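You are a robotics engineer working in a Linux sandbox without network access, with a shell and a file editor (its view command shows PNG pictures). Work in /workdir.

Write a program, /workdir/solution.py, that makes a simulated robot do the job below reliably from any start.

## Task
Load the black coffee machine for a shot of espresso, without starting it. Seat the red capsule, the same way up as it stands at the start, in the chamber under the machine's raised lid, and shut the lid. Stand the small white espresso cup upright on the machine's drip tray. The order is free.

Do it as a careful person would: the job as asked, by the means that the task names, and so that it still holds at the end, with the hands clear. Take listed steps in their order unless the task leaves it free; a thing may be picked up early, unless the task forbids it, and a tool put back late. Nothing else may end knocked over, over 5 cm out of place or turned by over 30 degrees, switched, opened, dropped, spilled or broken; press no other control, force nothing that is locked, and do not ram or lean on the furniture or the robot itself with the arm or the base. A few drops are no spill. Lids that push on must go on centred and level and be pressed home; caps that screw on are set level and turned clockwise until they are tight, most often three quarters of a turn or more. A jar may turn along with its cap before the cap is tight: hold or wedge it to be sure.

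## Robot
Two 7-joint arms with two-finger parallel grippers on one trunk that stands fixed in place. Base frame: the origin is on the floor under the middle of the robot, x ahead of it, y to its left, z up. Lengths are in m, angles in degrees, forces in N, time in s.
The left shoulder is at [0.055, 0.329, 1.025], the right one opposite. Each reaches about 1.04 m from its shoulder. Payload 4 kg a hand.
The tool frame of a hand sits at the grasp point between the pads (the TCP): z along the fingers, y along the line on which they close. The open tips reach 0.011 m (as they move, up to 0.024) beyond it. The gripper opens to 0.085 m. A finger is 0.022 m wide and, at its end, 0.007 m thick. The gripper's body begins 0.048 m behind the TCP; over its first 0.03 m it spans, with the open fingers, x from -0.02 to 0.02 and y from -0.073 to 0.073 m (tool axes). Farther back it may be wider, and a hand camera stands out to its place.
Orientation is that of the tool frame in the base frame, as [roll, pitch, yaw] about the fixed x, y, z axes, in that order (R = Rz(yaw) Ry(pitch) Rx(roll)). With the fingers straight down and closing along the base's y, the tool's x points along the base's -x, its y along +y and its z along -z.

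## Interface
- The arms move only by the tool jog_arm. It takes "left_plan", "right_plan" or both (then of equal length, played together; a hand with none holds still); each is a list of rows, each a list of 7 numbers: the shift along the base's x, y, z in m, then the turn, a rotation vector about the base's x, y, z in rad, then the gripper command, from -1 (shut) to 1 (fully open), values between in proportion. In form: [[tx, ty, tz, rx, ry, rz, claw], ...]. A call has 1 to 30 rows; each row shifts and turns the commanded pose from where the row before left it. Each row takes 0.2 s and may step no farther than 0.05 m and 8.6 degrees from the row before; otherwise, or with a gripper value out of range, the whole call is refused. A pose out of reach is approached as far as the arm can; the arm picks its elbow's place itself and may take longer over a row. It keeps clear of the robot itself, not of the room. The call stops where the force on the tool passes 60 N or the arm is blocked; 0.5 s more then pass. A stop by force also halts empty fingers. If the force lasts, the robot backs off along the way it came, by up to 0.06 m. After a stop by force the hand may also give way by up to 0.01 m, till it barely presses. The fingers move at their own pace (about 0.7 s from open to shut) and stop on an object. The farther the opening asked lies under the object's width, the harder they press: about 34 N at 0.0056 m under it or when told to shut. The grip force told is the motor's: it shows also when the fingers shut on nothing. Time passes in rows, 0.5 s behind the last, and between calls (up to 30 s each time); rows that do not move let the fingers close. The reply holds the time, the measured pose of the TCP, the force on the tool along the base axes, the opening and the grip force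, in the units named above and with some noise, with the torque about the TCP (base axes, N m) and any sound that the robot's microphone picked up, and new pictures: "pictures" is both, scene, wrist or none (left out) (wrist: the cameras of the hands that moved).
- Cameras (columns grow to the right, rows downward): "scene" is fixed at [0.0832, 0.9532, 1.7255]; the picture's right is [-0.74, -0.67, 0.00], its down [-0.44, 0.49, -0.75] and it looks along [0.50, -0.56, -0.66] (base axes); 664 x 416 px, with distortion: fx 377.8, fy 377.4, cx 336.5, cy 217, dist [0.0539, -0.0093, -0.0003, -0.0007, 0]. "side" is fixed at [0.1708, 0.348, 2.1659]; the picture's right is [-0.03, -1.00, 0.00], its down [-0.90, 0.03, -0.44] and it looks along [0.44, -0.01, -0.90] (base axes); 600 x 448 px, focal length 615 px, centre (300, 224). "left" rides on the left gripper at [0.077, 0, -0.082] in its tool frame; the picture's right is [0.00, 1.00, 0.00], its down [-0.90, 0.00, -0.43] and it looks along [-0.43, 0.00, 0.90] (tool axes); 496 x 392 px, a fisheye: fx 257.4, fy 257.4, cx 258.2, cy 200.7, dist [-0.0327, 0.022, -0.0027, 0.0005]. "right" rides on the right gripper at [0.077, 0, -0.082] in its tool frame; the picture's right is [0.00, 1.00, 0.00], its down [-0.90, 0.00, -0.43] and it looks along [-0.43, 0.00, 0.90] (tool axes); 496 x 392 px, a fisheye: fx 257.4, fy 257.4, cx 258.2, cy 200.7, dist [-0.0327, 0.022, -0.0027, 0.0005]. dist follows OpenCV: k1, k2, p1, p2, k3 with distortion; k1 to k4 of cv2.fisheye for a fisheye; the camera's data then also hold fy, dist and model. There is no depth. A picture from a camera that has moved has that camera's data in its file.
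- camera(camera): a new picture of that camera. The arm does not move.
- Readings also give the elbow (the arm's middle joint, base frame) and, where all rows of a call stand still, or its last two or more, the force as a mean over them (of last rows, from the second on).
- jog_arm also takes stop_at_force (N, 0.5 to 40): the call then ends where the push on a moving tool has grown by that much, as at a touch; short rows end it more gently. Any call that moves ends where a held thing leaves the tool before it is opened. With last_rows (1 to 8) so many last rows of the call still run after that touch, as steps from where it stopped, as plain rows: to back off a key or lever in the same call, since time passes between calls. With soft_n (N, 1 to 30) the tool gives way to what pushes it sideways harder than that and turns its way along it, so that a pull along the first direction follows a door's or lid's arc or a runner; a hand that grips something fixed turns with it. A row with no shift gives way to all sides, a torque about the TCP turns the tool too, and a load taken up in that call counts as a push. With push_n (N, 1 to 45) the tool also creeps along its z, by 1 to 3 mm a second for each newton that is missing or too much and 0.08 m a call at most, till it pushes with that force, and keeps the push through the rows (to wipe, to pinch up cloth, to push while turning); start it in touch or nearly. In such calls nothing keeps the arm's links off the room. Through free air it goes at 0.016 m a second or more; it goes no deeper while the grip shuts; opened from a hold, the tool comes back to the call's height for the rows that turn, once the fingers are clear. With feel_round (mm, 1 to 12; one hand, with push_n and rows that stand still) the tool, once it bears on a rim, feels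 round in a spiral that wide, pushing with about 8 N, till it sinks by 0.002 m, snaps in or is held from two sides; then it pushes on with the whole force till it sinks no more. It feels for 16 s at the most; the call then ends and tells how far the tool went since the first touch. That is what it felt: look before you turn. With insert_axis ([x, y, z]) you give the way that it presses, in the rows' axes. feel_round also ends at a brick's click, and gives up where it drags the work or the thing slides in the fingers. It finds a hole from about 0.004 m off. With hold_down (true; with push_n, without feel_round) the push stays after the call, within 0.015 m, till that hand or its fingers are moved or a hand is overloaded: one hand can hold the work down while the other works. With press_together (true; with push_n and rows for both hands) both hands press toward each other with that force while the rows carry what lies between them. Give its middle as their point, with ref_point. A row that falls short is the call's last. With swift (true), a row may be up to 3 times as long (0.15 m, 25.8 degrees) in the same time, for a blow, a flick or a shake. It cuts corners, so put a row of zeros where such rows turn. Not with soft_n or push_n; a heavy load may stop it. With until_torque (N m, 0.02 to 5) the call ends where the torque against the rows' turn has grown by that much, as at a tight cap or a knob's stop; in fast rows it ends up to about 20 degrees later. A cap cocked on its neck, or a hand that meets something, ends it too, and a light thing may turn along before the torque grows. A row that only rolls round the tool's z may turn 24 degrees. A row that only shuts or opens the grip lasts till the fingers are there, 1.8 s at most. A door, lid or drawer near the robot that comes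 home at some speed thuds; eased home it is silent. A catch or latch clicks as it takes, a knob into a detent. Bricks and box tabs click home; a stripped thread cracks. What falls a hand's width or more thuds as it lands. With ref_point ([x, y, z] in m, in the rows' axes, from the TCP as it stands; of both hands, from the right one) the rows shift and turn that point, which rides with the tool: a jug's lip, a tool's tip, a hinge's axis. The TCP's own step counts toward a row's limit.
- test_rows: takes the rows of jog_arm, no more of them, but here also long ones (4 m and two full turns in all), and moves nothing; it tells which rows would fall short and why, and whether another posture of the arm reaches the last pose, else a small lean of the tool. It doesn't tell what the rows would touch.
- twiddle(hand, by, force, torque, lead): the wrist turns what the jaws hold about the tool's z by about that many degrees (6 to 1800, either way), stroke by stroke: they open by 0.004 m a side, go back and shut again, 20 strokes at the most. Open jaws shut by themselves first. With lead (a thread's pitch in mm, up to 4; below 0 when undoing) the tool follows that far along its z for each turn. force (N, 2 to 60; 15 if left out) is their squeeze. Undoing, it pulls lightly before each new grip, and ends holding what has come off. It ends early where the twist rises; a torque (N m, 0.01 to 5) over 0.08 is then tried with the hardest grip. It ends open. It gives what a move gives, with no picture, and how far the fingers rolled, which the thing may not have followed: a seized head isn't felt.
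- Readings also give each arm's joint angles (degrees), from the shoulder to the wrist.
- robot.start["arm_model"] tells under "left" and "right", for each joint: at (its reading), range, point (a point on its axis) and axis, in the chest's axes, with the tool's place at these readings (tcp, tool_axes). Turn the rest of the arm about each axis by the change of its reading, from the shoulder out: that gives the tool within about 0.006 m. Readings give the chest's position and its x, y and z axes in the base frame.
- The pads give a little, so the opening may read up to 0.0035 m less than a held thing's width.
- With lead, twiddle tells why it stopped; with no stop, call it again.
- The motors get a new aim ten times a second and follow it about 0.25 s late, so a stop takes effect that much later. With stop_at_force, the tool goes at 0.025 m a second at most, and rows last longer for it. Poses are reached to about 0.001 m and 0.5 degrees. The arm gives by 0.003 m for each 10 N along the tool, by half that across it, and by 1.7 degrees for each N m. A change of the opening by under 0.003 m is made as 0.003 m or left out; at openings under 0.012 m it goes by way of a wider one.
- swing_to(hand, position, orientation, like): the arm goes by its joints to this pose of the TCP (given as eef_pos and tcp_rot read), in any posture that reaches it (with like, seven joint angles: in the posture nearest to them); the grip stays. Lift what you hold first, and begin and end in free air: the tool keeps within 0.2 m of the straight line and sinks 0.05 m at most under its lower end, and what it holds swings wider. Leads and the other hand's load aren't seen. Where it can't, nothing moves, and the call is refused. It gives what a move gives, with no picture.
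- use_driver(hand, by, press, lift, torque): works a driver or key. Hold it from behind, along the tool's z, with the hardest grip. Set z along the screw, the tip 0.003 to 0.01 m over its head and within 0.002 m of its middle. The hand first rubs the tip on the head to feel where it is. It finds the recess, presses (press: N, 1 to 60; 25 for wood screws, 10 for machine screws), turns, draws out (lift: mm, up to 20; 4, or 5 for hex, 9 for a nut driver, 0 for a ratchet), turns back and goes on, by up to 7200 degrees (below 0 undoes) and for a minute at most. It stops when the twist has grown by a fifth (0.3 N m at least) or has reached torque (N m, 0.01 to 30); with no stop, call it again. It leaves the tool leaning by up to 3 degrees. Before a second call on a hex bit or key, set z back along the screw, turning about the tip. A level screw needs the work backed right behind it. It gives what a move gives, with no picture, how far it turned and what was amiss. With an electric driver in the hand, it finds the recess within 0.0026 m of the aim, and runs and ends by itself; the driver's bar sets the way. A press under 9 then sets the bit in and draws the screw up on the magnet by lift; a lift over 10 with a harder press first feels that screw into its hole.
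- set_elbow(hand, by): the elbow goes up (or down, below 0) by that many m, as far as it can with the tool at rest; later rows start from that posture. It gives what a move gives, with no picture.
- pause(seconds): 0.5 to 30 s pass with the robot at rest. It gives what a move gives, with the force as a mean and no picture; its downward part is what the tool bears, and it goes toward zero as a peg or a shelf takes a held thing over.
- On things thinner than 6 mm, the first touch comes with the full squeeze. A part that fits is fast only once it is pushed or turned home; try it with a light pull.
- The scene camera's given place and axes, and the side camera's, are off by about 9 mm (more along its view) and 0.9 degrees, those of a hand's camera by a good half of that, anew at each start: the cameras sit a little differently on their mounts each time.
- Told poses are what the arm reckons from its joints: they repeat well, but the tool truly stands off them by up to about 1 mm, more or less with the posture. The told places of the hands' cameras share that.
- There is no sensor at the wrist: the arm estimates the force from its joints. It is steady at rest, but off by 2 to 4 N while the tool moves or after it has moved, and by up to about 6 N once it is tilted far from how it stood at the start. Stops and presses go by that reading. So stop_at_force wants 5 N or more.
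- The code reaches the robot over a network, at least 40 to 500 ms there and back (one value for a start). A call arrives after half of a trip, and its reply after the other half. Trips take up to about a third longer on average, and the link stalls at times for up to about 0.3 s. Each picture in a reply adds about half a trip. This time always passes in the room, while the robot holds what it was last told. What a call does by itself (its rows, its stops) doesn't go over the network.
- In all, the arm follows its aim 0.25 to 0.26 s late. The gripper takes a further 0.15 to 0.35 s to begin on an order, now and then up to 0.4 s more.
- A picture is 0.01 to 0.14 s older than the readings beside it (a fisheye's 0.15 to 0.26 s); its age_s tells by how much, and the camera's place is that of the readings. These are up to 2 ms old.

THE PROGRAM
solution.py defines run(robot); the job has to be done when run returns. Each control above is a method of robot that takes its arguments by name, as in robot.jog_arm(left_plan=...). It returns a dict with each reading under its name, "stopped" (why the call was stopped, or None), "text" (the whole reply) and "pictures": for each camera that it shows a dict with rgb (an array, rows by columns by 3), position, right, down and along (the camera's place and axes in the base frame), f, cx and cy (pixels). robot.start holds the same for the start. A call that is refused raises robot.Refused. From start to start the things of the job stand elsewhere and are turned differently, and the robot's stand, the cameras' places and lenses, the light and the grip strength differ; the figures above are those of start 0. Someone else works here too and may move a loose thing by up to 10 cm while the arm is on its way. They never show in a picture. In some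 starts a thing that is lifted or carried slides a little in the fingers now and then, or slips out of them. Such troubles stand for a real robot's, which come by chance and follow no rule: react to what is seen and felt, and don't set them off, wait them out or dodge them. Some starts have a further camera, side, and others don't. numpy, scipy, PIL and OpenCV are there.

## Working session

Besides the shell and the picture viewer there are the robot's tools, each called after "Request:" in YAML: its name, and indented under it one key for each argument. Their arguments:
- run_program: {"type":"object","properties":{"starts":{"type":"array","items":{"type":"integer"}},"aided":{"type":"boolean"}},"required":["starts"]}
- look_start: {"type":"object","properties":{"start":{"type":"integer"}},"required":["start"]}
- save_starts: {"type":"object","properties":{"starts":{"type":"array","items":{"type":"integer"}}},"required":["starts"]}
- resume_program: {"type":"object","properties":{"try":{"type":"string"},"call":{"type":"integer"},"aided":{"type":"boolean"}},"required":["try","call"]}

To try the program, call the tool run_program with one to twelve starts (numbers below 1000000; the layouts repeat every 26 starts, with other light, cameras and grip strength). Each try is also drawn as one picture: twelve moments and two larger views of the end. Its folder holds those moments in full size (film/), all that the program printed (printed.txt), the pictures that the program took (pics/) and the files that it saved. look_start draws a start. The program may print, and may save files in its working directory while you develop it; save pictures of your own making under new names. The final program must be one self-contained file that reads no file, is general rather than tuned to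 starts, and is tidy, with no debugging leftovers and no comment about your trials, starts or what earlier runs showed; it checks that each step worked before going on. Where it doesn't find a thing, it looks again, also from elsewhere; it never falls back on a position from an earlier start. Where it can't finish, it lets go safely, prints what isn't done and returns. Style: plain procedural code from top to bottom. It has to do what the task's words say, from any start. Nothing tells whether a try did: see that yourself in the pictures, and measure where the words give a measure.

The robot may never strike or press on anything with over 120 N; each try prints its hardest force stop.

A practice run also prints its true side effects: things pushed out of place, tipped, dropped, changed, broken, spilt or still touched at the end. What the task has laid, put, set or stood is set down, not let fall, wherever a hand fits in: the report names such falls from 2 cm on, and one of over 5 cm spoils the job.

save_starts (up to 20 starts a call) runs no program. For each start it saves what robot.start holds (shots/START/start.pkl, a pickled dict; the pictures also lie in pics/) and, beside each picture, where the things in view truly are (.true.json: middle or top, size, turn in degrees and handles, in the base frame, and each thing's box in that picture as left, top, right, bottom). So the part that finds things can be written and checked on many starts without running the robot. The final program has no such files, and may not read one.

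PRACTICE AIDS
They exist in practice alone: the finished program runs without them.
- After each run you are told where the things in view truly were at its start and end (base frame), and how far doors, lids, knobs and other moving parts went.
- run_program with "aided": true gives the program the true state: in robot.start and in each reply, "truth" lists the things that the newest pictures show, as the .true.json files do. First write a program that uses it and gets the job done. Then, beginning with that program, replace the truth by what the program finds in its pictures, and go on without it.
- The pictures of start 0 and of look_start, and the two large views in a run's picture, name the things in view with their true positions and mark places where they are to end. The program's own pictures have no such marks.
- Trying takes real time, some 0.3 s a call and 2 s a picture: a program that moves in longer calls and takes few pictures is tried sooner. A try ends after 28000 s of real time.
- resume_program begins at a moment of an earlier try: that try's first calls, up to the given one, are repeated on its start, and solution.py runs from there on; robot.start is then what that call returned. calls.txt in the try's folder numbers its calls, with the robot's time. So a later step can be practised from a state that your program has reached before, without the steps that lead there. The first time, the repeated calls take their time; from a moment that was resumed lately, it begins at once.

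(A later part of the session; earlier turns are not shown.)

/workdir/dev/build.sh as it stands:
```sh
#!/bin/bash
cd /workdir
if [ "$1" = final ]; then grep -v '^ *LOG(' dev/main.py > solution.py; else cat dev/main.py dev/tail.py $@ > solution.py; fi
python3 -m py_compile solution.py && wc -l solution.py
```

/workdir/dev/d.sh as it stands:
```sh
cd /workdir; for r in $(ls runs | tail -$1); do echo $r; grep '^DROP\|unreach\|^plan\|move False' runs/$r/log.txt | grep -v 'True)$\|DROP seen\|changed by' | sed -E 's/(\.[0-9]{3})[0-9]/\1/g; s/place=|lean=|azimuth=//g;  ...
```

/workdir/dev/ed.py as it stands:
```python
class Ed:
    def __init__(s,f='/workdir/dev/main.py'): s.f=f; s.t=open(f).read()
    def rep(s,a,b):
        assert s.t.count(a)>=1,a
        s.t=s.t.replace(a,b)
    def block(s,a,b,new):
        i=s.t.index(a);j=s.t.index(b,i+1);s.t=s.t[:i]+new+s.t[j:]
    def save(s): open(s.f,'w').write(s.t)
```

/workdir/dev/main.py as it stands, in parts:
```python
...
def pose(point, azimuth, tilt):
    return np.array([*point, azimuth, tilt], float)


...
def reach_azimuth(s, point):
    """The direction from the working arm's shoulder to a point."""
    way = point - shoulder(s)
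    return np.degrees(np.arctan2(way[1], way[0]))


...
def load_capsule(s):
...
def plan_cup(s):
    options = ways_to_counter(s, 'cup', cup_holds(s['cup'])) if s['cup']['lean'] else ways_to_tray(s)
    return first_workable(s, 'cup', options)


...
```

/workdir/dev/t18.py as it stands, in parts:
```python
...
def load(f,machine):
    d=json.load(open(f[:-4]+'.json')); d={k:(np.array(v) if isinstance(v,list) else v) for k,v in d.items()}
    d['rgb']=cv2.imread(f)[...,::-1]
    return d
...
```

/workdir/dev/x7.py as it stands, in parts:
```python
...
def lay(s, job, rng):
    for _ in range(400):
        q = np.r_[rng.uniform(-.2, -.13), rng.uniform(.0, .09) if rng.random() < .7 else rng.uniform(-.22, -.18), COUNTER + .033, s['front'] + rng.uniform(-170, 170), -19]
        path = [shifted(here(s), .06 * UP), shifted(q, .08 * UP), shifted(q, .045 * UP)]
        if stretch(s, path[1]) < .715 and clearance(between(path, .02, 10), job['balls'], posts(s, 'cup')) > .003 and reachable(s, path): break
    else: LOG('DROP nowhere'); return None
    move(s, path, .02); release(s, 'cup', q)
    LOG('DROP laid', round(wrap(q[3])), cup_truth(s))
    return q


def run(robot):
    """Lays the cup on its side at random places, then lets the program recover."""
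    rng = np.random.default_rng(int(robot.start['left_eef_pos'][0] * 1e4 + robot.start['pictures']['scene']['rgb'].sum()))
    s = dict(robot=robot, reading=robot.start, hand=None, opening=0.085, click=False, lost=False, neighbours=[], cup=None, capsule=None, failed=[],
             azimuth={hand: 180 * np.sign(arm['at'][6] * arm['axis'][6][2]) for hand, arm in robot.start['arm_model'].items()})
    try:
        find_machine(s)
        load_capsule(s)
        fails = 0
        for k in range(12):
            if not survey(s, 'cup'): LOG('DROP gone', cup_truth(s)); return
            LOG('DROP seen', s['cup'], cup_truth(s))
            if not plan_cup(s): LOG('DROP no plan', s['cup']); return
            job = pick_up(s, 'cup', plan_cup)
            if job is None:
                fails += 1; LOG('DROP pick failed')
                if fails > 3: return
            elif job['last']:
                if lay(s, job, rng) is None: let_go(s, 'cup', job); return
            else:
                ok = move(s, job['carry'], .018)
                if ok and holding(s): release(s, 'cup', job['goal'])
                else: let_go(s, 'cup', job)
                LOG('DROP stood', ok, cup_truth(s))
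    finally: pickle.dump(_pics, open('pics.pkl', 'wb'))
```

View /workdir/dev/z.png

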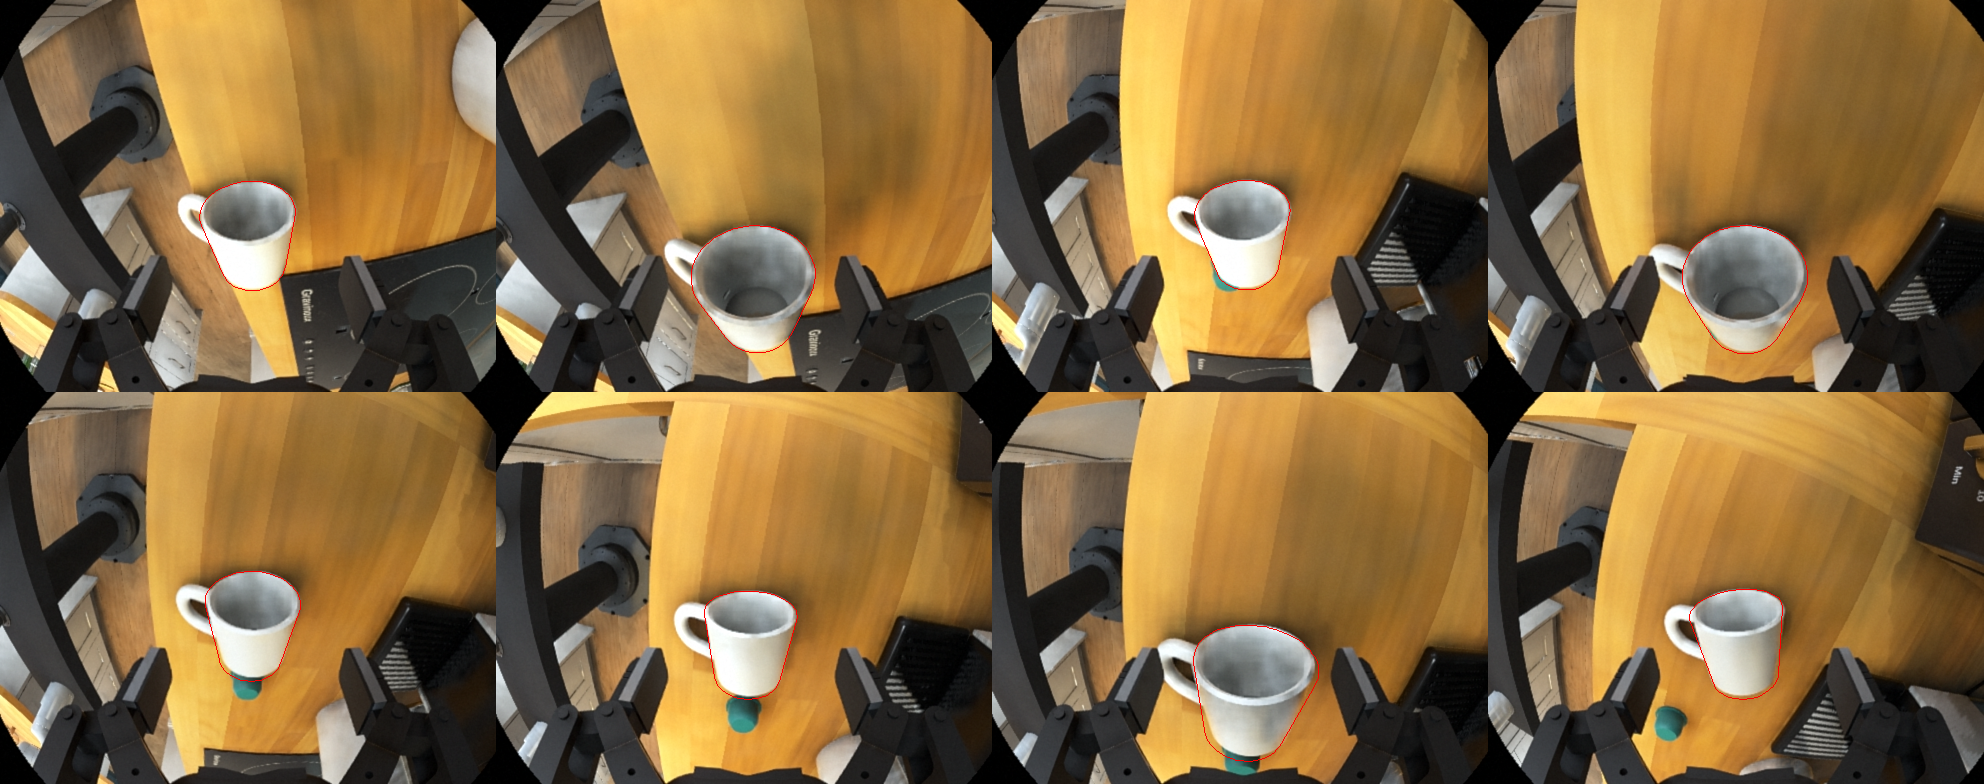

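```bash
cd /workdir/dev && cat > /tmp/e3.py <<'EOF'
from ed import Ed
e=Ed()
e.rep("    if agree < 0.8:\n","    if agree < 0.85:\n")
e.rep("if agree_lying > max(agree + 0.15, 0.4 if last and last['lean'] else 0.65):","if agree_lying > (max(agree, 0.35) if last and last['lean'] else max(agree + 0.12, 0.65)):")
e.rep("""    tip, corner, towards = [0, 0, 0.014], [-0.004, 0, 0.011], cup['azimuth']
    return [(0, 0.055, tip, towards, -10, 75), (20, 0.055, tip, towards, 5, 75),
            (0, 0.057, corner, towards + 180, 68, -17), (20, 0.057, corner, towards + 180, 68, -2)]
""","""    tip, corner, towards = [0, 0, 0.014], [-0.004, 0, 0.012], cup['azimuth']
    return [(0, 0.055, tip, towards, -10, 75), (20, 0.055, tip, towards, 5, 75), (90, 0.055, corner, towards, 20, 77),
            (0, 0.057, corner, towards + 180, 68, -17), (20, 0.057, corner, towards + 180, 68, -2),
            (90, 0.057, corner, towards + 180, 45, -15), (300, 0.055, corner, towards + 180, 30, 30),
            (300, 0.055, corner, towards, 40, 40)]
""")
e.save()
EOF
PYTHONPATH=. python3 /tmp/e3.py; cat > t22.py <<'EOF'
import pickle, numpy as np, types, sys
m=types.ModuleType('m'); m.LOG=lambda *a:None; exec(open('main.py').read(), m.__dict__)
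m.reachable=lambda s,p:True
rng=np.random.default_rng(0)
for st,machine,hand in ((500,[.821,.38,0],'left'),(502,[.849,-.312,-45],'right')):
    start=pickle.load(open(f'../shots/{st}/start.pkl','rb'))
    s=dict(robot=types.SimpleNamespace(start=start),hand=hand,machine=np.array(machine,float),opening=.085,failed=[],capsule=None,neighbours=[(-.02,-.135,.054,1.07),(-.178,-.06,.0195,.946)])
    s['front']=.45*m.reach_azimuth(s,np.zeros(3)); m.here=lambda s:m.pose([-.36,-.06,1.21],s['front'],45)
    from collections import Counter; C=Counter(); bad=[]
    while sum(C.values())<70:
        p=np.array([rng.uniform(-.23,-.09),rng.uniform(-.27,.13),.92]); a=rng.uniform(-180,180)
        if np.hypot(p[0]+.02,p[1]+.135)<.095 or np.hypot(p[0]+.178,p[1]+.06)<.055 or (p[0]>-.1 and abs(p[1])<.1): continue
        s['cup']=dict(place=p,lean=85,azimuth=a); j=m.plan_cup(s)
        C[j and (int(j['grasp'][4]),int(j['goal'][4]))]+=1
        if not j: bad.append((*p[:2].round(2).tolist(),int(a)))
    print(st,C,bad)
EOF
time python3 t22.py
```

```text
500 Counter({(68, -2): 26, (-10, 75): 19, (5, 75): 7, None: 6, (20, 77): 5, (40, 40): 4, (45, -15): 3}) [(-0.11, -0.26, 82), (-0.14, -0.12, 178), (-0.1, -0.22, 82), (-0.11, -0.08, -96), (-0.2, -0.0, -109), (-0.14, -0.14, 75)]
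502 Counter({(-10, 75): 20, (68, -17): 16, None: 14, (20, 77): 9, (40, 40): 6, (45, -15): 4, (30, 30): 1}) [(-0.1, -0.08, 130), (-0.13, -0.15, 96), (-0.12, -0.09, 31), (-0.14, -0.12, -61), (-0.1, -0.19, 4), (-0.12, -0.05, -99), (-0.17, 0.13, 152), (-0.11, 0.06, -39), (-0.11, -0.02, -51), (-0.22, 0.04, 115), (-0.15, -0.12, 44), (-0.15, -0.13, -70), (-0.11, 0.11, -85), (-0.12, -0.02, -63)]
real	0m4.347s
user	0m4.228s
sys	0m0.057s
```

```bash
cd /workdir/dev && python3 - <<'EOF'
t=open('x7.py').read()
t=t.replace("""        load_capsule(s)
        fails = 0
        for k in range(12):
""","""        load_capsule(s)
        fails = 0
        global cup_holds
        every = cup_holds
        for k in range(14):
            extra = rng.uniform(0, 900, 8) * [2, 2, 1, .5, .5, .5, 1, 1]
            cup_holds = lambda cup: [(c, *h[1:]) for c, h in zip(extra, every(cup))]
""")
t=t.replace("rng.uniform(-.2, -.13), rng.uniform(.0, .09) if rng.random() < .7","rng.uniform(-.17, -.12), rng.uniform(.03, .09) if rng.random() < .7")
t=t.replace("s['front'] + rng.uniform(-170, 170), -19]","s['front'] + rng.uniform(-190, 190), -19]\n        if k < 200 and abs(np.sin(np.radians(q[3]))) > .7: continue")
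t=t.replace("for _ in range(400):","for k in range(400):")
open('x7.py','w').write(t)
EOF
cd .. && bash dev/build.sh dev/x7.py
```

```text
1192 solution.py
```

Request:
run_program:
  starts: [505,504,507]
  aided: true

```text
start 505: the program ran to its end; ended at 545 s after 591 calls; force stops 0; side effects: espresso cup was let fall 4 cm into its place; picture: runs/038_start505/film.png
truly, at the start (base frame, m): coffee capsule middle [0.784, -0.185, 0.933], turned 167.0 degrees; capsule chamber top [0.814, -0.347, 1.11], turned -45.0 degrees; capsule lid middle [0.839, -0.372, 1.195], turned to 62.0 degrees (shut 0.0, open 80.0); espresso cup middle [0.575, -0.385, 0.949], turned -61.0 degrees; coffee machine drip tray top [0.808, -0.341, 0.936], turned -45.0 degrees; hob power key middle [0.339, -0.544, 0.926], slid to -0.0 (shut 0.0, open 0.002); hob minus key middle [0.31, -0.572, 0.926], slid to -0.0 (shut 0.0, open 0.002); oven mode dial middle [0.338, -0.459, 0.82], turned to 0.0 degrees (shut 0.0, open 270.0); coffee capsule middle [0.647, -0.265, 0.933], turned -45.0 degrees; hob plus key middle [0.282, -0.6, 0.926], slid to -0.0 (shut 0.0, open 0.002); used capsule pot middle [0.704, -0.428, 0.995], turned -45.0 degrees; hob one zone key middle [0.24, -0.643, 0.926], slid to -0.0 (shut 0.0, open 0.002); hob two zone key middle [0.211, -0.671, 0.926], slid to -0.0 (shut 0.0, open 0.002)
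truly, at the end (base frame, m): coffee capsule middle [0.814, -0.351, 1.123], turned 159.0 degrees; capsule chamber top [0.814, -0.347, 1.11], turned -45.0 degrees; capsule lid middle [0.839, -0.372, 1.195], turned to 62.0 degrees (shut 0.0, open 80.0); espresso cup middle [0.565, -0.366, 0.949], turned -94.0 degrees; coffee machine drip tray top [0.808, -0.341, 0.936], turned -45.0 degrees; used capsule pot middle [0.704, -0.428, 0.995], turned -45.0 degrees; coffee capsule middle [0.647, -0.265, 0.933], turned -45.0 degrees; kitchen roll middle [0.764, -0.552, 1.04], turned -45.0 degrees; kitchen roll holder middle [0.764, -0.552, 1.057], turned -45.0 degrees; hob power key middle [0.339, -0.544, 0.926], slid to -0.0 (shut 0.0, open 0.002); capsule coffee machine middle [0.893, -0.426, 1.03], turned -135.0 degrees; oven mode dial middle [0.338, -0.459, 0.82], turned to 0.0 degrees (shut 0.0, open 270.0); coffee key middle [0.884, -0.417, 1.136], slid to -0.0 (shut 0.0, open 0.002); hob minus key middle [0.31, -0.572, 0.926], slid to -0.0 (shut 0.0, open 0.002); spatula middle [0.813, -0.652, 1.082], turned -180.0 degrees; hob plus key middle [0.282, -0.6, 0.926], slid to -0.0 (shut 0.0, open 0.002)
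truly, parts that move: capsule lid turns from 0 (shut) to 80 (open) degrees: 62 at the start, 62 to 62 on the way, 62 at the end; hob power key slides from 0 (shut) to 2 (open) mm: -0 at the start, -0 to -0 on the way, -0 at the end; hob minus key slides from 0 (shut) to 2 (open) mm: -0 at the start, -0 to -0 on the way, -0 at the end; oven mode dial turns from 0 (shut) to 270 (open) degrees: 0 at the start, 0 to 0 on the way, 0 at the end; hob plus key slides from 0 (shut) to 2 (open) mm: -0 at the start, -0 to -0 on the way, -0 at the end; hob one zone key slides from 0 (shut) to 2 (open) mm: -0 at the start, -0 to -0 on the way, -0 at the end; hob two zone key slides from 0 (shut) to 2 (open) mm: -0 at the start, -0 to -0 on the way, -0 at the end; microwave power dial turns from 0 (shut) to 180 (open) degrees: 180 at the start, 180 to 180 on the way, 180 at the end
The cup is not in the hand; looking for it again.

start 504: the program ran to its end; ended at 317 s after 158 calls; force stops 0; side effects: espresso cup tipped; picture: runs/038_start504/film.png
truly, at the start (base frame, m): coffee capsule middle [0.595, 0.429, 0.933], turned 99.0 degrees; capsule chamber top [0.821, 0.28, 1.11], turned 0.0 degrees; capsule lid middle [0.857, 0.28, 1.195], turned to 62.0 degrees (shut 0.0, open 80.0); espresso cup middle [0.68, 0.325, 0.949], turned 168.0 degrees; coffee machine drip tray top [0.812, 0.28, 0.936], turned 0.0 degrees; tap spout middle [0.279, 0.917, 1.192], turned to 0.0 degrees (shut 0.0, open 60.0); hob one zone key middle [0.624, -0.335, 0.926], slid to -0.0 (shut 0.0, open 0.002); hob two zone key middle [0.624, -0.375, 0.926], slid to -0.0 (shut 0.0, open 0.002); hob plus key middle [0.624, -0.275, 0.926], slid to -0.0 (shut 0.0, open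 0.002); hob three zone key middle [0.624, -0.415, 0.926], slid to -0.0 (shut 0.0, open 0.002); hob minus key middle [0.624, -0.235, 0.926], slid to -0.0 (shut 0.0, open 0.002); hob four zone key middle [0.624, -0.455, 0.926], slid to -0.0 (shut 0.0, open 0.002); hob power key middle [0.624, -0.195, 0.926], slid to -0.0 (shut 0.0, open 0.002); hot tap middle [0.216, 0.995, 0.993], turned to 0.0 degrees (shut 0.0, open 85.0); oven temperature dial middle [0.564, -0.475, 0.82], turned to 0.0 degrees (shut 0.0, open 260.0); cold tap middle [0.343, 0.995, 0.993], turned to 0.0 degrees (shut 0.0, open 85.0)
truly, at the end (base frame, m): coffee capsule middle [0.821, 0.28, 1.123], turned 133.0 degrees; capsule chamber top [0.821, 0.28, 1.11], turned 0.0 degrees; capsule lid middle [0.857, 0.28, 1.195], turned to 62.0 degrees (shut 0.0, open 80.0); espresso cup middle [0.745, 0.406, 0.94], turned -39.0 degrees; coffee machine drip tray top [0.812, 0.28, 0.936], turned 0.0 degrees; hob one zone key middle [0.624, -0.335, 0.926], slid to -0.0 (shut 0.0, open 0.002); hob two zone key middle [0.624, -0.375, 0.926], slid to -0.0 (shut 0.0, open 0.002); hob plus key middle [0.624, -0.275, 0.926], slid to -0.0 (shut 0.0, open 0.002); hob three zone key middle [0.624, -0.415, 0.926], slid to -0.0 (shut 0.0, open 0.002); coffee capsule middle [0.645, 0.22, 0.933], turned 0.0 degrees; hob minus key middle [0.624, -0.235, 0.926], slid to -0.0 (shut 0.0, open 0.002); hob four zone key middle [0.624, -0.455, 0.926], slid to -0.0 (shut 0.0, open 0.002); hob power key middle [0.624, -0.195, 0.926], slid to -0.0 (shut 0.0, open 0.002); oven temperature dial middle [0.564, -0.475, 0.82], turned to 0.0 degrees (shut 0.0, open 260.0); used capsule pot middle [0.8, 0.145, 0.995], turned 0.0 degrees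; oven mode dial middle [0.564, -0.135, 0.82], turned to 0.0 degrees (shut 0.0, open 270.0)
truly, parts that move: capsule lid turns from 0 (shut) to 80 (open) degrees: 62 at the start, 62 to 62 on the way, 62 at the end; tap spout turns from 0 (shut) to 60 (open) degrees: 0 at the start, 0 to 0 on the way, 0 at the end; hob one zone key slides from 0 (shut) to 2 (open) mm: -0 at the start, -0 to -0 on the way, -0 at the end; hob two zone key slides from 0 (shut) to 2 (open) mm: -0 at the start, -0 to -0 on the way, -0 at the end; hob plus key slides from 0 (shut) to 2 (open) mm: -0 at the start, -0 to -0 on the way, -0 at the end; hob three zone key slides from 0 (shut) to 2 (open) mm: -0 at the start, -0 to -0 on the way, -0 at the end; hob minus key slides from 0 (shut) to 2 (open) mm: -0 at the start, -0 to -0 on the way, -0 at the end; hob four zone key slides from 0 (shut) to 2 (open) mm: -0 at the start, -0 to -0 on the way, -0 at the end

start 507: the program ran to its end; ended at 518 s after 254 calls; force stops 0; side effects: none; picture: runs/038_start507/film.png
truly, at the start (base frame, m): coffee capsule middle [0.805, -0.114, 0.933], turned -70.0 degrees; capsule chamber top [0.849, -0.312, 1.11], turned -45.0 degrees; capsule lid middle [0.874, -0.337, 1.195], turned to 62.0 degrees (shut 0.0, open 80.0); espresso cup middle [0.509, -0.35, 0.949], turned 2.0 degrees; coffee machine drip tray top [0.843, -0.305, 0.936], turned -45.0 degrees; hob power key middle [0.374, -0.508, 0.926], slid to -0.0 (shut 0.0, open 0.002); hob minus key middle [0.346, -0.537, 0.926], slid to -0.0 (shut 0.0, open 0.002); hob plus key middle [0.317, -0.565, 0.926], slid to -0.0 (shut 0.0, open 0.002); oven mode dial middle [0.374, -0.423, 0.82], turned to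 0.0 degrees (shut 0.0, open 270.0); hob one zone key middle [0.275, -0.607, 0.926], slid to -0.0 (shut 0.0, open 0.002); coffee capsule middle [0.682, -0.23, 0.933], turned -45.0 degrees; hob two zone key middle [0.247, -0.636, 0.926], slid to -0.0 (shut 0.0, open 0.002); used capsule pot middle [0.739, -0.392, 0.995], turned -45.0 degrees; hob three zone key middle [0.218, -0.664, 0.926], slid to -0.0 (shut 0.0, open 0.002); hob four zone key middle [0.19, -0.692, 0.926], slid to -0.0 (shut 0.0, open 0.002)
truly, at the end (base frame, m): coffee capsule middle [0.848, -0.311, 1.123], turned -88.0 degrees; capsule chamber top [0.849, -0.312, 1.11], turned -45.0 degrees; capsule lid middle [0.874, -0.337, 1.195], turned to 62.0 degrees (shut 0.0, open 80.0); espresso cup middle [0.634, -0.307, 0.948], turned 93.0 degrees; coffee machine drip tray top [0.843, -0.305, 0.936], turned -45.0 degrees; used capsule pot middle [0.733, -0.388, 0.995], turned -47.0 degrees; coffee capsule middle [0.682, -0.23, 0.933], turned -45.0 degrees; kitchen roll middle [0.799, -0.516, 1.04], turned -45.0 degrees; kitchen roll holder middle [0.799, -0.516, 1.057], turned -45.0 degrees; capsule coffee machine middle [0.928, -0.391, 1.03], turned -135.0 degrees; hob power key middle [0.374, -0.508, 0.926], slid to -0.0 (shut 0.0, open 0.002); coffee key middle [0.919, -0.382, 1.136], slid to -0.0 (shut 0.0, open 0.002); oven mode dial middle [0.374, -0.423, 0.82], turned to 0.0 degrees (shut 0.0, open 270.0); hob minus key middle [0.346, -0.537, 0.926], slid to -0.0 (shut 0.0, open 0.002); spatula middle [0.849, -0.616, 1.082], turned -180.0 degrees; slotted spoon middle [0.81, -0.658, 1.067], turned -90.0 degrees
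truly, parts that move: capsule lid turns from 0 (shut) to 80 (open) degrees: 62 at the start, 62 to 62 on the way, 62 at the end; hob power key slides from 0 (shut) to 2 (open) mm: -0 at the start, -0 to -0 on the way, -0 at the end; hob minus key slides from 0 (shut) to 2 (open) mm: -0 at the start, -0 to -0 on the way, -0 at the end; hob plus key slides from 0 (shut) to 2 (open) mm: -0 at the start, -0 to -0 on the way, -0 at the end; oven mode dial turns from 0 (shut) to 270 (open) degrees: 0 at the start, 0 to 0 on the way, 0 at the end; hob one zone key slides from 0 (shut) to 2 (open) mm: -0 at the start, -0 to -0 on the way, -0 at the end; hob two zone key slides from 0 (shut) to 2 (open) mm: -0 at the start, -0 to -0 on the way, -0 at the end; hob three zone key slides from 0 (shut) to 2 (open) mm: -0 at the start, -0 to -0 on the way, -0 at the end
```

```bash
cd /workdir && bash dev/d.sh 3
```

```text
038_start504
  1 plan capsule {[-0.230,0.142,0.92] 100 -180} ([-0.246,0.142,0.947,0.0,60.0] [-0.206,-0.180,0.960,-1.672,-10.0] False)
  1 DROP laid 144 ([-0.145,0.053,0.963] 85)
  1 plan cup {[-0.170,0.020,0.92] 85 150} ([-0.203,0.039,0.958,-30.0,68.0] [-0.155,0.059,0.988,-1.672,-2.0] False)
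  1 DROP stood True ([-0.154,0.042,0.949] 0)
  1 DROP laid 155 ([-0.096,0.103,0.94] 85)
  1 plan cup {[-0.103,0.086,0.92] 85 160} ([-0.139,0.099,0.958,-20.0,68.0] [-0.155,0.059,0.988,-1.672,-2.0] False)
  1 DROP stood True ([-0.152,0.079,0.949] 0)
  6   unreachable [-0.013,0.0,0.991,0.0,66.0]
  1 plan cup {[-0.144,0.061,0.92] 0 111.0} ([-0.145,0.059,0.975,66.0,25.0] [-0.163,0.060,0.975,-5.0,25.0] False)
  1 DROP stood True ([-0.147,0.072,0.949] 0)
  1   unreachable [-0.120,-0.217,0.998,-186.509,-19.0]
  1 DROP laid -161 ([-0.076,0.127,0.94] 85)
  7   unreachable [-0.164,0.060,0.961,-1.672,40.0]
  1 DROP no plan {[-0.088,0.137,0.92] 85 50}
038_start505
  1 DROP laid 173 ([-0.085,-0.216,0.948] 19)
 10   unreachable [-0.013,-0.000,0.991,3.0,66.0]
  1 plan cup {[-0.089,-0.205,0.92] 0 61.5} ([-0.092,-0.206,0.975,16.5,25.0] [-0.163,-0.179,0.975,-5.0,25.0] False)
  4   unreachable [-0.013,0.000,0.991,-3.0,66.0]
  1 plan cup {[-0.092,-0.207,0.92] 0 -46.5} ([-0.095,-0.207,0.975,-1.5,25.0] [-0.163,-0.180,0.975,5.0,25.0] False)
  4   unreachable [-0.013,0.000,0.991,-3.0,66.0]
  1 plan cup {[-0.091,-0.208,0.92] 0 -46.5} ([-0.094,-0.208,0.975,-1.5,25.0] [-0.163,-0.180,0.975,5.0,25.0] False)
  4   unreachable [-0.013,0.000,0.991,-3.0,66.0]
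  1 plan cup {[-0.091,-0.208,0.92] 0 -46.5} ([-0.094,-0.208,0.975,-1.5,25.0] [-0.163,-0.180,0.975,5.0,25.0] False)
  4   unreachable [-0.013,0.000,0.991,-3.0,66.0]
  1 plan cup {[-0.091,-0.208,0.92] 0 -46.5} ([-0.094,-0.208,0.975,-1.5,25.0] [-0.163,-0.180,0.975,5.0,25.0] False)
  1 DROP pick failed
  6   unreachable [-0.013,0.000,0.991,-3.0,66.0]
  1 plan cup {[-0.090,-0.205,0.92] 0 -45.0} ([-0.093,-0.205,0.975,0.0,25.0] [-0.163,-0.180,0.975,5.0,25.0] False)
  4   unreachable [-0.013,0.000,0.991,-3.0,66.0]
  1 plan cup {[-0.091,-0.208,0.92] 0 -45.0} ([-0.094,-0.208,0.975,0.0,25.0] [-0.163,-0.180,0.975,5.0,25.0] False)
  3   unreachable [-0.013,0.000,0.991,-3.0,66.0]
  1 plan cup {[-0.091,-0.208,0.92] 0 -46.5} ([-0.094,-0.208,0.975,-1.5,25.0] [-0.163,-0.180,0.975,5.0,25.0] False)
  3   unreachable [-0.013,0.000,0.991,-3.0,66.0]
  1 plan cup {[-0.091,-0.208,0.92] 0 -46.5} ([-0.094,-0.208,0.975,-1.5,25.0] [-0.163,-0.180,0.975,5.0,25.0] False)
  4   unreachable [-0.013,0.000,0.991,-3.0,66.0]
  1 plan cup {[-0.092,-0.208,0.92] 0 -45.0} ([-0.095,-0.208,0.975,0.0,25.0] [-0.163,-0.180,0.975,5.0,25.0] False)
  1 DROP pick failed
  8   unreachable [-0.013,0.000,0.991,-3.0,66.0]
  1 plan cup {[-0.091,-0.205,0.92] 0 -45.0} ([-0.094,-0.205,0.975,0.0,25.0] [-0.163,-0.180,0.975,5.0,25.0] False)
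  4   unreachable [-0.013,0.000,0.991,-3.0,66.0]
  1 plan cup {[-0.091,-0.208,0.92] 0 -46.5} ([-0.094,-0.208,0.975,-1.5,25.0] [-0.163,-0.180,0.975,5.0,25.0] False)
  4   unreachable [-0.013,0.000,0.991,-3.0,66.0]
  1 plan cup {[-0.091,-0.208,0.92] 0 -46.5} ([-0.094,-0.208,0.975,-1.5,25.0] [-0.163,-0.180,0.975,5.0,25.0] False)
  4   unreachable [-0.013,0.000,0.991,-3.0,66.0]
  1 plan cup {[-0.091,-0.208,0.92] 0 -46.5} ([-0.094,-0.208,0.975,-1.5,25.0] [-0.163,-0.180,0.975,5.0,25.0] False)
  1 DROP stood True ([-0.158,-0.188,0.949] 0)
 10   unreachable [-0.013,0.000,0.991,-3.0,66.0]
  1 plan cup {[-0.168,-0.177,0.92] 0 -40.5} ([-0.171,-0.177,0.975,4.5,25.0] [-0.163,-0.180,0.975,5.0,25.0] False)
  1 DROP stood True ([-0.147,-0.193,0.949] 0)
 10   unreachable [-0.013,0.000,0.991,-3.0,66.0]
  1 plan cup {[-0.157,-0.180,0.92] 0 -42.0} ([-0.160,-0.180,0.975,3.0,25.0] [-0.163,-0.180,0.975,5.0,25.0] False)
  5   unreachable [-0.013,0.000,0.991,-3.0,66.0]
  1 plan cup {[-0.096,-0.214,0.92] 0 -42.0} ([-0.099,-0.214,0.975,3.0,25.0] [-0.163,-0.180,0.975,5.0,25.0] False)
  4   unreachable [-0.013,0.000,0.991,-3.0,66.0]
  1 plan cup {[-0.080,-0.223,0.92] 0 -43.5} ([-0.083,-0.223,0.975,1.5,25.0] [-0.163,-0.180,0.975,5.0,25.0] False)
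  1 DROP stood True ([-0.147,-0.192,0.949] 0)
 10   unreachable [-0.013,0.000,0.991,-3.0,66.0]
  1 plan cup {[-0.157,-0.179,0.92] 0 -40.5} ([-0.160,-0.179,0.975,4.5,25.0] [-0.163,-0.180,0.975,5.0,25.0] False)
  1 DROP stood True ([-0.145,-0.193,0.949] 0)
 10   unreachable [-0.013,0.000,0.991,-3.0,66.0]
  1 plan cup {[-0.155,-0.180,0.92] 0 -40.5} ([-0.158,-0.180,0.975,4.5,25.0] [-0.163,-0.180,0.975,5.0,25.0] False)
  1 DROP stood True ([-0.146,-0.192,0.949] 0)
 10   unreachable [-0.013,0.000,0.991,-3.0,66.0]
  1 plan cup {[-0.156,-0.179,0.92] 0 -40.5} ([-0.159,-0.180,0.975,4.5,25.0] [-0.163,-0.180,0.975,5.0,25.0] False)
  1 DROP stood True ([-0.146,-0.192,0.949] 0)
 10   unreachable [-0.013,0.000,0.991,-3.0,66.0]
  1 plan cup {[-0.157,-0.181,0.92] 0 -37.5} ([-0.16,-0.181,0.975,7.5,25.0] [-0.163,-0.180,0.975,5.0,25.0] False)
  1 DROP stood True ([-0.147,-0.193,0.949] 0)
 10   unreachable [-0.013,0.000,0.991,-3.0,66.0]
  1 plan cup {[-0.156,-0.180,0.92] 0 -42.0} ([-0.159,-0.181,0.975,3.0,25.0] [-0.163,-0.180,0.975,5.0,25.0] False)
  2   move False [-0.163,-0.18,0.985,5.0,25.0] err [-0.7,0.7,10.0,0.5,0.6]  [50,74,123,101,104,-93,-160] (-0.1 1.3 18.1) 0.058 471.0 
  1 DROP stood False ([-0.155,-0.193,0.949] 0)
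 42   unreachable [-0.013,0.000,0.991,-3.0,66.0]
  1 plan cup {[-0.165,-0.180,0.92] 0 -43.5} ([-0.168,-0.180,0.975,1.5,25.0] [-0.163,-0.180,0.975,5.0,25.0] False)
  1 DROP stood True ([-0.147,-0.193,0.949] 0)
 38   unreachable [-0.013,0.000,0.991,-3.0,66.0]
  1 plan cup {[-0.158,-0.179,0.92] 0 -40.5} ([-0.161,-0.180,0.975,4.5,25.0] [-0.163,-0.180,0.975,5.0,25.0] False)
  1 DROP stood True ([-0.147,-0.193,0.949] 0)
 42   unreachable [-0.013,0.000,0.991,-3.0,66.0]
  1 plan cup {[-0.156,-0.179,0.92] 0 -43.5} ([-0.159,-0.18,0.975,1.5,25.0] [-0.163,-0.180,0.975,5.0,25.0] False)
  1   move False [-0.16,-0.18,1.018,1.5,25.0] err [0.2,-0.6,-1.0,0.2,-0.2] 6 (right hand): the held thing left the tool; the comma [48,72,1
  1 DROP pick failed
038_start507
  1   unreachable [-0.161,0.042,0.998,-151.573,-19.0]
  1 DROP laid 165 ([-0.136,-0.23,0.94] 85)
  1   move False [-0.36,-0.06,1.21,20.717,45.0] err [6.5,-4.2,-5.5,3.7,-1.7]  [175,-32,94,77,76,99,-88] (-1.0 -0.8 1.8) 0.085 90.5 
  1 plan cup {[-0.137,-0.212,0.92] 85 -180} ([-0.175,-0.212,0.958,0.0,68.0] [-0.153,-0.177,0.987,20.716,-17.0] False)
  1 DROP stood True ([-0.162,-0.197,0.949] 0)
  1 DROP laid -27 ([-0.211,-0.265,0.94] 85)
  1 plan cup {[-0.199,-0.252,0.92] 85 -40} ([-0.182,-0.266,0.961,-40.0,40.0] [-0.164,-0.181,0.961,20.716,40.0] False)
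  1 DROP stood True ([-0.179,-0.207,0.94] 85)
  1 plan cup {[-0.185,-0.189,0.92] 85 20} ([-0.164,-0.181,0.961,20.0,40.0] [-0.164,-0.251,0.961,20.716,40.0] False)
  1 DROP stood True ([-0.182,-0.278,0.942] 85)
  1 plan cup {[-0.187,-0.260,0.92] 85 20} ([-0.159,-0.250,0.963,20.0,-10.0] [-0.172,0.055,0.978,20.716,75.0] False)
  1 DROP stood True ([-0.148,0.044,0.949] 0)
  1 DROP laid 154 ([-0.113,-0.2,0.94] 85)
  1 plan cup {[-0.124,-0.213,0.92] 85 140} ([-0.150,-0.191,0.961,-40.0,45.0] [-0.153,-0.177,0.987,20.716,-15.0] False)
  1 DROP stood True ([-0.156,-0.149,0.948] 19)
  4 DROP pick failed
```

```bash
cd /workdir && for r in 504 505 507; do echo $r; grep 'move.*\[-0.36,-0.06,1.21' runs/038_start$r/log.txt | sed -E 's/.*\]  (\[[-0-9,]*\]).*/\1/' | tr '\n' ' '; echo; done; grep -n '' runs/038_start507/log.txt | sed -n '/DROP laid 154/,$p' | cut -c1-200 | grep -v 'white\|teal\|grip 0.085' | sed -E 's/\(capsule.*None\) //' | head -48
```

```text
504
[-86,-46,-38,104,-61,79,43] [-80,-43,-40,104,-56,73,39] [-57,-29,-44,103,-33,54,19] [49,-15,13,105,33,54,-44] [14,-14,-10,104,18,48,-30] [143,23,146,106,-18,49,6] [56,-15,18,105,36,55,-47] [-81,-44,-40,104,122,-75,-139] 
505
[87,12,51,83,32,70,-70] [81,11,42,82,34,71,-72] [74,70,151,82,109,-104,-175] [74,70,151,82,109,-104,-175] [74,70,151,82,109,-104,-175] [75,70,150,82,110,-104,-175] [75,70,150,82,110,-103,-175] [75,70,150,82,110,-103,-175] [74,70,150,82,109,-104,-175] [74,70,150,82,109,-104,-175] [75,70,150,82,110,-103,-175] [74,70,151,82,109,-104,-175] [75,70,150,82,110,-104,-175] [75,70,150,82,109,-104,-175] [74,70,151,82,109,-104,-175] 
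507
[88,23,65,75,15,66,-56] [87,23,64,74,15,66,-56] [175,-32,94,77,76,99,-88] [70,17,34,74,31,71,-68] [29,18,-26,73,52,82,-82] [27,18,-28,72,52,83,-81] [27,18,-30,72,53,83,-82] [35,17,-16,72,48,80,-79] [23,20,-36,72,56,85,-83] [23,20,-37,72,56,85,-84] [12,25,-57,72,66,92,-87] [12,25,-57,71,65,92,-87] [11,26,-60,72,67,94,-87] 
212:DROP laid 154 ([-0.113,-0.2,0.94] 85)
214:  move True [-0.36,-0.06,1.21,20.717,45.0] err [0.2,1.3,-0.1,0.2,0.0]  [23,20,-36,72,56,85,-83] (-1.5 -0.5 0.2) 0.0853 296.0 
215:  look 30 survey (cup [-0.1246,-0.2153,0.911] 53 85)
218:cup [-0.1293,-0.208,0.92] 0.625
219:lying {place=[-0.1241,-0.2136,0.92] lean=85 azimuth=140} 0.9792
220:DROP seen {place=[-0.1241,-0.2136,0.92] lean=85 azimuth=140} ([-0.113,-0.2,0.94] 85)
222:plan cup {place=[-0.1241,-0.2136,0.92] lean=85 azimuth=140} ([-0.1502,-0.1917,0.9612,-40.0,45.0] [-0.1535,-0.1775,0.9876,20.7169,-15.0] False)
223:  move True [-0.161,-0.183,1.011,-40.0,45.0] err [0.5,-0.3,-0.8,-0.2,0.1]  [13,42,-17,69,52,93,-122] (0.0 -0.6 0.0) 0.0853 301.8 
224:  look 31 look_for (cup [-0.1246,-0.2153,0.911] 53 85)
225:cup [-0.1274,-0.2105,0.92] 0.25
226:lying {place=[-0.1243,-0.2131,0.92] lean=85 azimuth=140} 0.8333
227:  move True [-0.15,-0.191,0.961,-40.0,45.0] err [0.4,-0.1,-0.5,-0.2,-0.1]  [11,45,-18,73,53,87,-126] (0.9 -0.1 0.4) 0.0853 307.5 
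228:  look 32 look_for (cup [-0.1246,-0.2153,0.911] 53 85)
229:cup [-0.1241,-0.2058,0.92] 0.1875
230:lying {place=[-0.1235,-0.2126,0.92] lean=85 azimuth=140} 0.5
231:  grip 0.05 0.0596 35.5 
232:  move True [-0.15,-0.192,1.004,-40.0,45.0] err [-0.3,0.1,-0.1,0.4,0.3]  [12,42,-17,70,52,91,-122] (0.2 -0.3 -2.5) 0.0596 313.9 
233:  move True [-0.153,-0.178,0.998,20.717,-15.0] err [0.5,0.4,-0.2,-0.2,-0.1]  [-15,54,-42,41,24,105,-36] (0.6 -2.5 1.5) 0.0596 319.2 
234:  move False [-0.153,-0.178,0.98,20.717,-15.0] err [0.5,1.0,16.5,-0.2,0.5] 5 (right hand): the force on the tool changed by as muc [-16,53,-43,42,24,103,-36] (1.0 -1.4 0.2) 0.0596 320.8 
235:  move False [-0.153,-0.178,0.98,20.717,-15.0] err [0.0,0.8,11.1,-0.2,-0.3] 7 (right hand): the force on the tool changed by as muc [-15,54,-42,41,24,104,-36] (1.2 -0.4 2.5) 0.0596 322.7 
237:  move True [-0.153,-0.177,1.041,20.908,-15.4] err [-0.3,-0.4,-0.3,0.0,0.0]  [-12,53,-41,31,24,113,-34] (0.3 0.8 0.0) 0.0853 326.1 
238:DROP stood True ([-0.156,-0.149,0.948] 19)
240:  move True [-0.36,-0.06,1.21,20.717,45.0] err [-0.7,0.4,-0.0,-0.1,0.0]  [23,20,-37,72,56,85,-84] (-0.2 -1.6 1.5) 0.0853 329.2 
241:  look 33 survey (cup [-0.1414,-0.1625,0.919] 138 19)
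244:cup [-0.1442,-0.1579,0.92] 0.7083
245:lying {place=[-0.1438,-0.1584,0.92] lean=85 azimuth=-27} 0.5625
246:DROP seen {place=[-0.1442,-0.1579,0.92] lean=0 azimuth=141.0} ([-0.156,-0.149,0.948] 19)
248:plan cup {place=[-0.1442,-0.1579,0.92] lean=0 azimuth=141.0} ([-0.1472,-0.1575,0.975,-9.0,66.0] [-0.013,0.0,0.991,0.0,66.0] True)
249:  move True [-0.165,-0.155,1.025,-9.0,66.0] err [0.6,0.4,0.2,-0.0,-0.1]  [19,37,-20,97,81,81,-132] (-0.5 -0.7 0.8) 0.0853 335.4 
250:  look 34 look_for (cup [-0.1414,-0.1625,0.919] 138 19)
251:cup [-0.1436,-0.1572,0.92] 0.6667
252:lying {place=[-0.1414,-0.1551,0.92] lean=85 azimuth=4} 0.3958
253:  move True [-0.147,-0.157,0.975,-9.0,66.0] err [-0.3,0.1,-0.7,0.0,-0.1]  [18,42,-18,99,85,78,-138] (-1.3 -1.4 1.1) 0.0853 341.4 
254:  look 35 look_for (cup [-0.1414,-0.1625,0.919] 138 19)
255:cup [-0.1475,-0.1568,0.92] 0.5
256:lying {place=[-0.1406,-0.1569,0.92] lean=85 azimuth=-10} 0.3333
257:  move True [-0.165,-0.155,1.025,-9.0,66.0] err [-0.1,0.3,0.2,0.1,0.1]  [20,37,-19,97,81,80,-133] (-1.2 0.6 -1.1) 0.0853 346.0 
258:  look 36 look_for (cup [-0.1414,-0.1625,0.919] 138 19)
259:cup [-0.1445,-0.1567,0.92] 0.6667
260:lying {place=[-0.1383,-0.1554,0.92] lean=85 azimuth=120} 0.3958
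261:plan cup {place=[-0.1445,-0.1567,0.92] lean=0 azimuth=141.0} ([-0.1469,-0.1548,0.975,-39.0,66.0] [-0.013,0.0,0.991,0.0,66.0] True)
262:  move True [-0.161,-0.143,1.025,-39.0,66.0] err [0.2,-0.4,-0.2,0.0,-0.3]  [23,54,-13,59,66,105,-123] (-1.1 0.2 -2.0) 0.0853 351.0 
263:  look 37 look_for (cup [-0.1414,-0.1625,0.919] 138 19)
264:cup [-0.1451,-0.1593,0.92] 0.6042
265:lying {place=[-0.1424,-0.1635,0.92] lean=85 azimuth=170} 0.375
266:  move True [-0.147,-0.157,0.975,-39.0,66.0] err [0.2,-0.0,0.6,0.1,0.1]  [21,56,-14,64,67,101,-130] (0.1 1.7 -0.2) 0.0853 357.0 
267:  look 38 look_for (cup [-0.1414,-0.1625,0.919] 138 19)
268:cup [-0.1438,-0.1601,0.92] 0.4792
```

```bash
cd /workdir && grep -n 'camera' runs/038_start505/calls.txt | sed -n 10,22p | cut -c1-120; grep -n 'look\|DROP laid' runs/038_start505/log.txt | sed -n 10,20p | cut -c1-60; cat > solution.py <<'EOF'
import numpy as np
def run(robot):
    r = robot.pause(seconds=0.5)
    print(r['right_eef_pos'], r['right_tcp_rot'], r['right_joint angles'])
    try:
        r = robot.swing_to(hand='right', position=list(r['right_eef_pos']), orientation=list(r['right_tcp_rot']), like=[87,12,51,83,32,70,-70])
        print(r['text'][:600])
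    except robot.Refused as e:
        print('refused', e)
EOF
```

```text
28:28 44.6 s camera
31:31 49.3 s camera
32:32 49.7 s camera
36:36 53.0 s camera
38:38 56.1 s camera
48:48 77.8 s camera
51:51 85.0 s camera
52:52 85.5 s camera
66:66 89.6 s camera
73:73 95.1 s camera
75:75 102.1 s camera
77:77 106.8 s camera
84:84 112.0 s camera
44:  look 9 survey (capsule [0.0018,-0.0016,1.11] -156 0) (c
52:  look 10 look_for (capsule [0.0018,-0.0016,1.11] -156 0)
55:  look 11 look_for (capsule [0.0018,-0.0016,1.11] -156 0)
64:DROP laid 173 ([-0.085,-0.216,0.948] 19)
67:  look 12 survey (capsule [0.0018,-0.0016,1.11] -156 0) (
85:  look 13 look_for (capsule [0.0018,-0.0016,1.11] -156 0)
94:  look 14 look_for (capsule [0.0018,-0.0016,1.11] -156 0)
98:  look 15 look_for (capsule [0.0018,-0.0016,1.11] -156 0)
102:  look 16 look_for (capsule [0.0018,-0.0016,1.11] -156 0
111:  look 17 look_for (capsule [0.0018,-0.0016,1.11] -156 0
115:  look 18 look_for (capsule [0.0018,-0.0016,1.11] -156 0
```

Request:
resume_program:
  try: "038_start505"
  call: 51

```text
start 505: the program ran to its end; ended at 100 s after 2 calls; force stops 0; side effects: none; picture: runs/039_start505/film.png
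truly, at the start (base frame, m): coffee capsule middle [0.784, -0.185, 0.933], turned 167.0 degrees; capsule chamber top [0.814, -0.347, 1.11], turned -45.0 degrees; capsule lid middle [0.839, -0.372, 1.195], turned to 62.0 degrees (shut 0.0, open 80.0); espresso cup middle [0.575, -0.385, 0.949], turned -61.0 degrees; coffee machine drip tray top [0.808, -0.341, 0.936], turned -45.0 degrees; hob power key middle [0.339, -0.544, 0.926], slid to -0.0 (shut 0.0, open 0.002); hob minus key middle [0.31, -0.572, 0.926], slid to -0.0 (shut 0.0, open 0.002); oven mode dial middle [0.338, -0.459, 0.82], turned to 0.0 degrees (shut 0.0, open 270.0); coffee capsule middle [0.647, -0.265, 0.933], turned -45.0 degrees; hob plus key middle [0.282, -0.6, 0.926], slid to -0.0 (shut 0.0, open 0.002); used capsule pot middle [0.704, -0.428, 0.995], turned -45.0 degrees; hob one zone key middle [0.24, -0.643, 0.926], slid to -0.0 (shut 0.0, open 0.002); hob two zone key middle [0.211, -0.671, 0.926], slid to -0.0 (shut 0.0, open 0.002)
truly, at the end (base frame, m): coffee capsule middle [0.814, -0.351, 1.123], turned 159.0 degrees; capsule chamber top [0.814, -0.347, 1.11], turned -45.0 degrees; capsule lid middle [0.839, -0.372, 1.195], turned to 62.0 degrees (shut 0.0, open 80.0); espresso cup middle [0.601, -0.441, 0.948], turned -92.0 degrees; coffee machine drip tray top [0.808, -0.341, 0.936], turned -45.0 degrees; coffee capsule middle [0.647, -0.265, 0.933], turned -45.0 degrees; used capsule pot middle [0.704, -0.428, 0.995], turned -45.0 degrees; microwave power dial middle [0.945, -0.13, 1.114], turned to 180.0 degrees (shut 0.0, open 180.0)
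truly, parts that move: capsule lid turns from 0 (shut) to 80 (open) degrees: 62 at the start, 62 to 62 on the way, 62 at the end; hob power key slides from 0 (shut) to 2 (open) mm: -0 at the start, -0 to -0 on the way, -0 at the end; hob minus key slides from 0 (shut) to 2 (open) mm: -0 at the start, -0 to -0 on the way, -0 at the end; oven mode dial turns from 0 (shut) to 270 (open) degrees: 0 at the start, 0 to 0 on the way, 0 at the end; hob plus key slides from 0 (shut) to 2 (open) mm: -0 at the start, -0 to -0 on the way, -0 at the end; hob one zone key slides from 0 (shut) to 2 (open) mm: -0 at the start, -0 to -0 on the way, -0 at the end; hob two zone key slides from 0 (shut) to 2 (open) mm: -0 at the start, -0 to -0 on the way, -0 at the end; microwave power dial turns from 0 (shut) to 180 (open) degrees: 180 at the start, 180 to 180 on the way, 180 at the end
[0.5173, -0.1353, 1.211] [179.9, -45.0, -25.1] [74.6, 70.6, 151.1, 82.5, 109.2, -104.8, -175.1]
time_s: 99.8
left_eef_pos: [0.3736, 0.3354, 1.129]
left_tcp_rot: [-180.0, 0.0, 180.0]
left_ft_force: [0.7, -1.8, 1.4]
left_torque: [0.34, -0.12, 0.16]
left_finger_gap: 0.085
left_finger_force: 0.0
left_joint angles: [111.3, -35.7, 64.8, 92.8, 32.7, 102.0, 136.3]
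left_elbow: [0.1561, 0.5511, 1.37]
right_eef_pos: [0.5173, -0.135, 1.2113]
right_tcp_rot: [180.0, -44.8, -25.2]
right_ft_force: [0.9, 0.2, -0.3]
right_torque: [-0.15, 0.34, -0.11]
right_finger_gap: 0.085
right_finger_force: 0.1
right_joint angles: [84.7, 11.8, 47.3, 82.6, 33.0, 70.9, -70.6]
right_elbow: [0.0759, -0.2401, 1.4359]
chest
```

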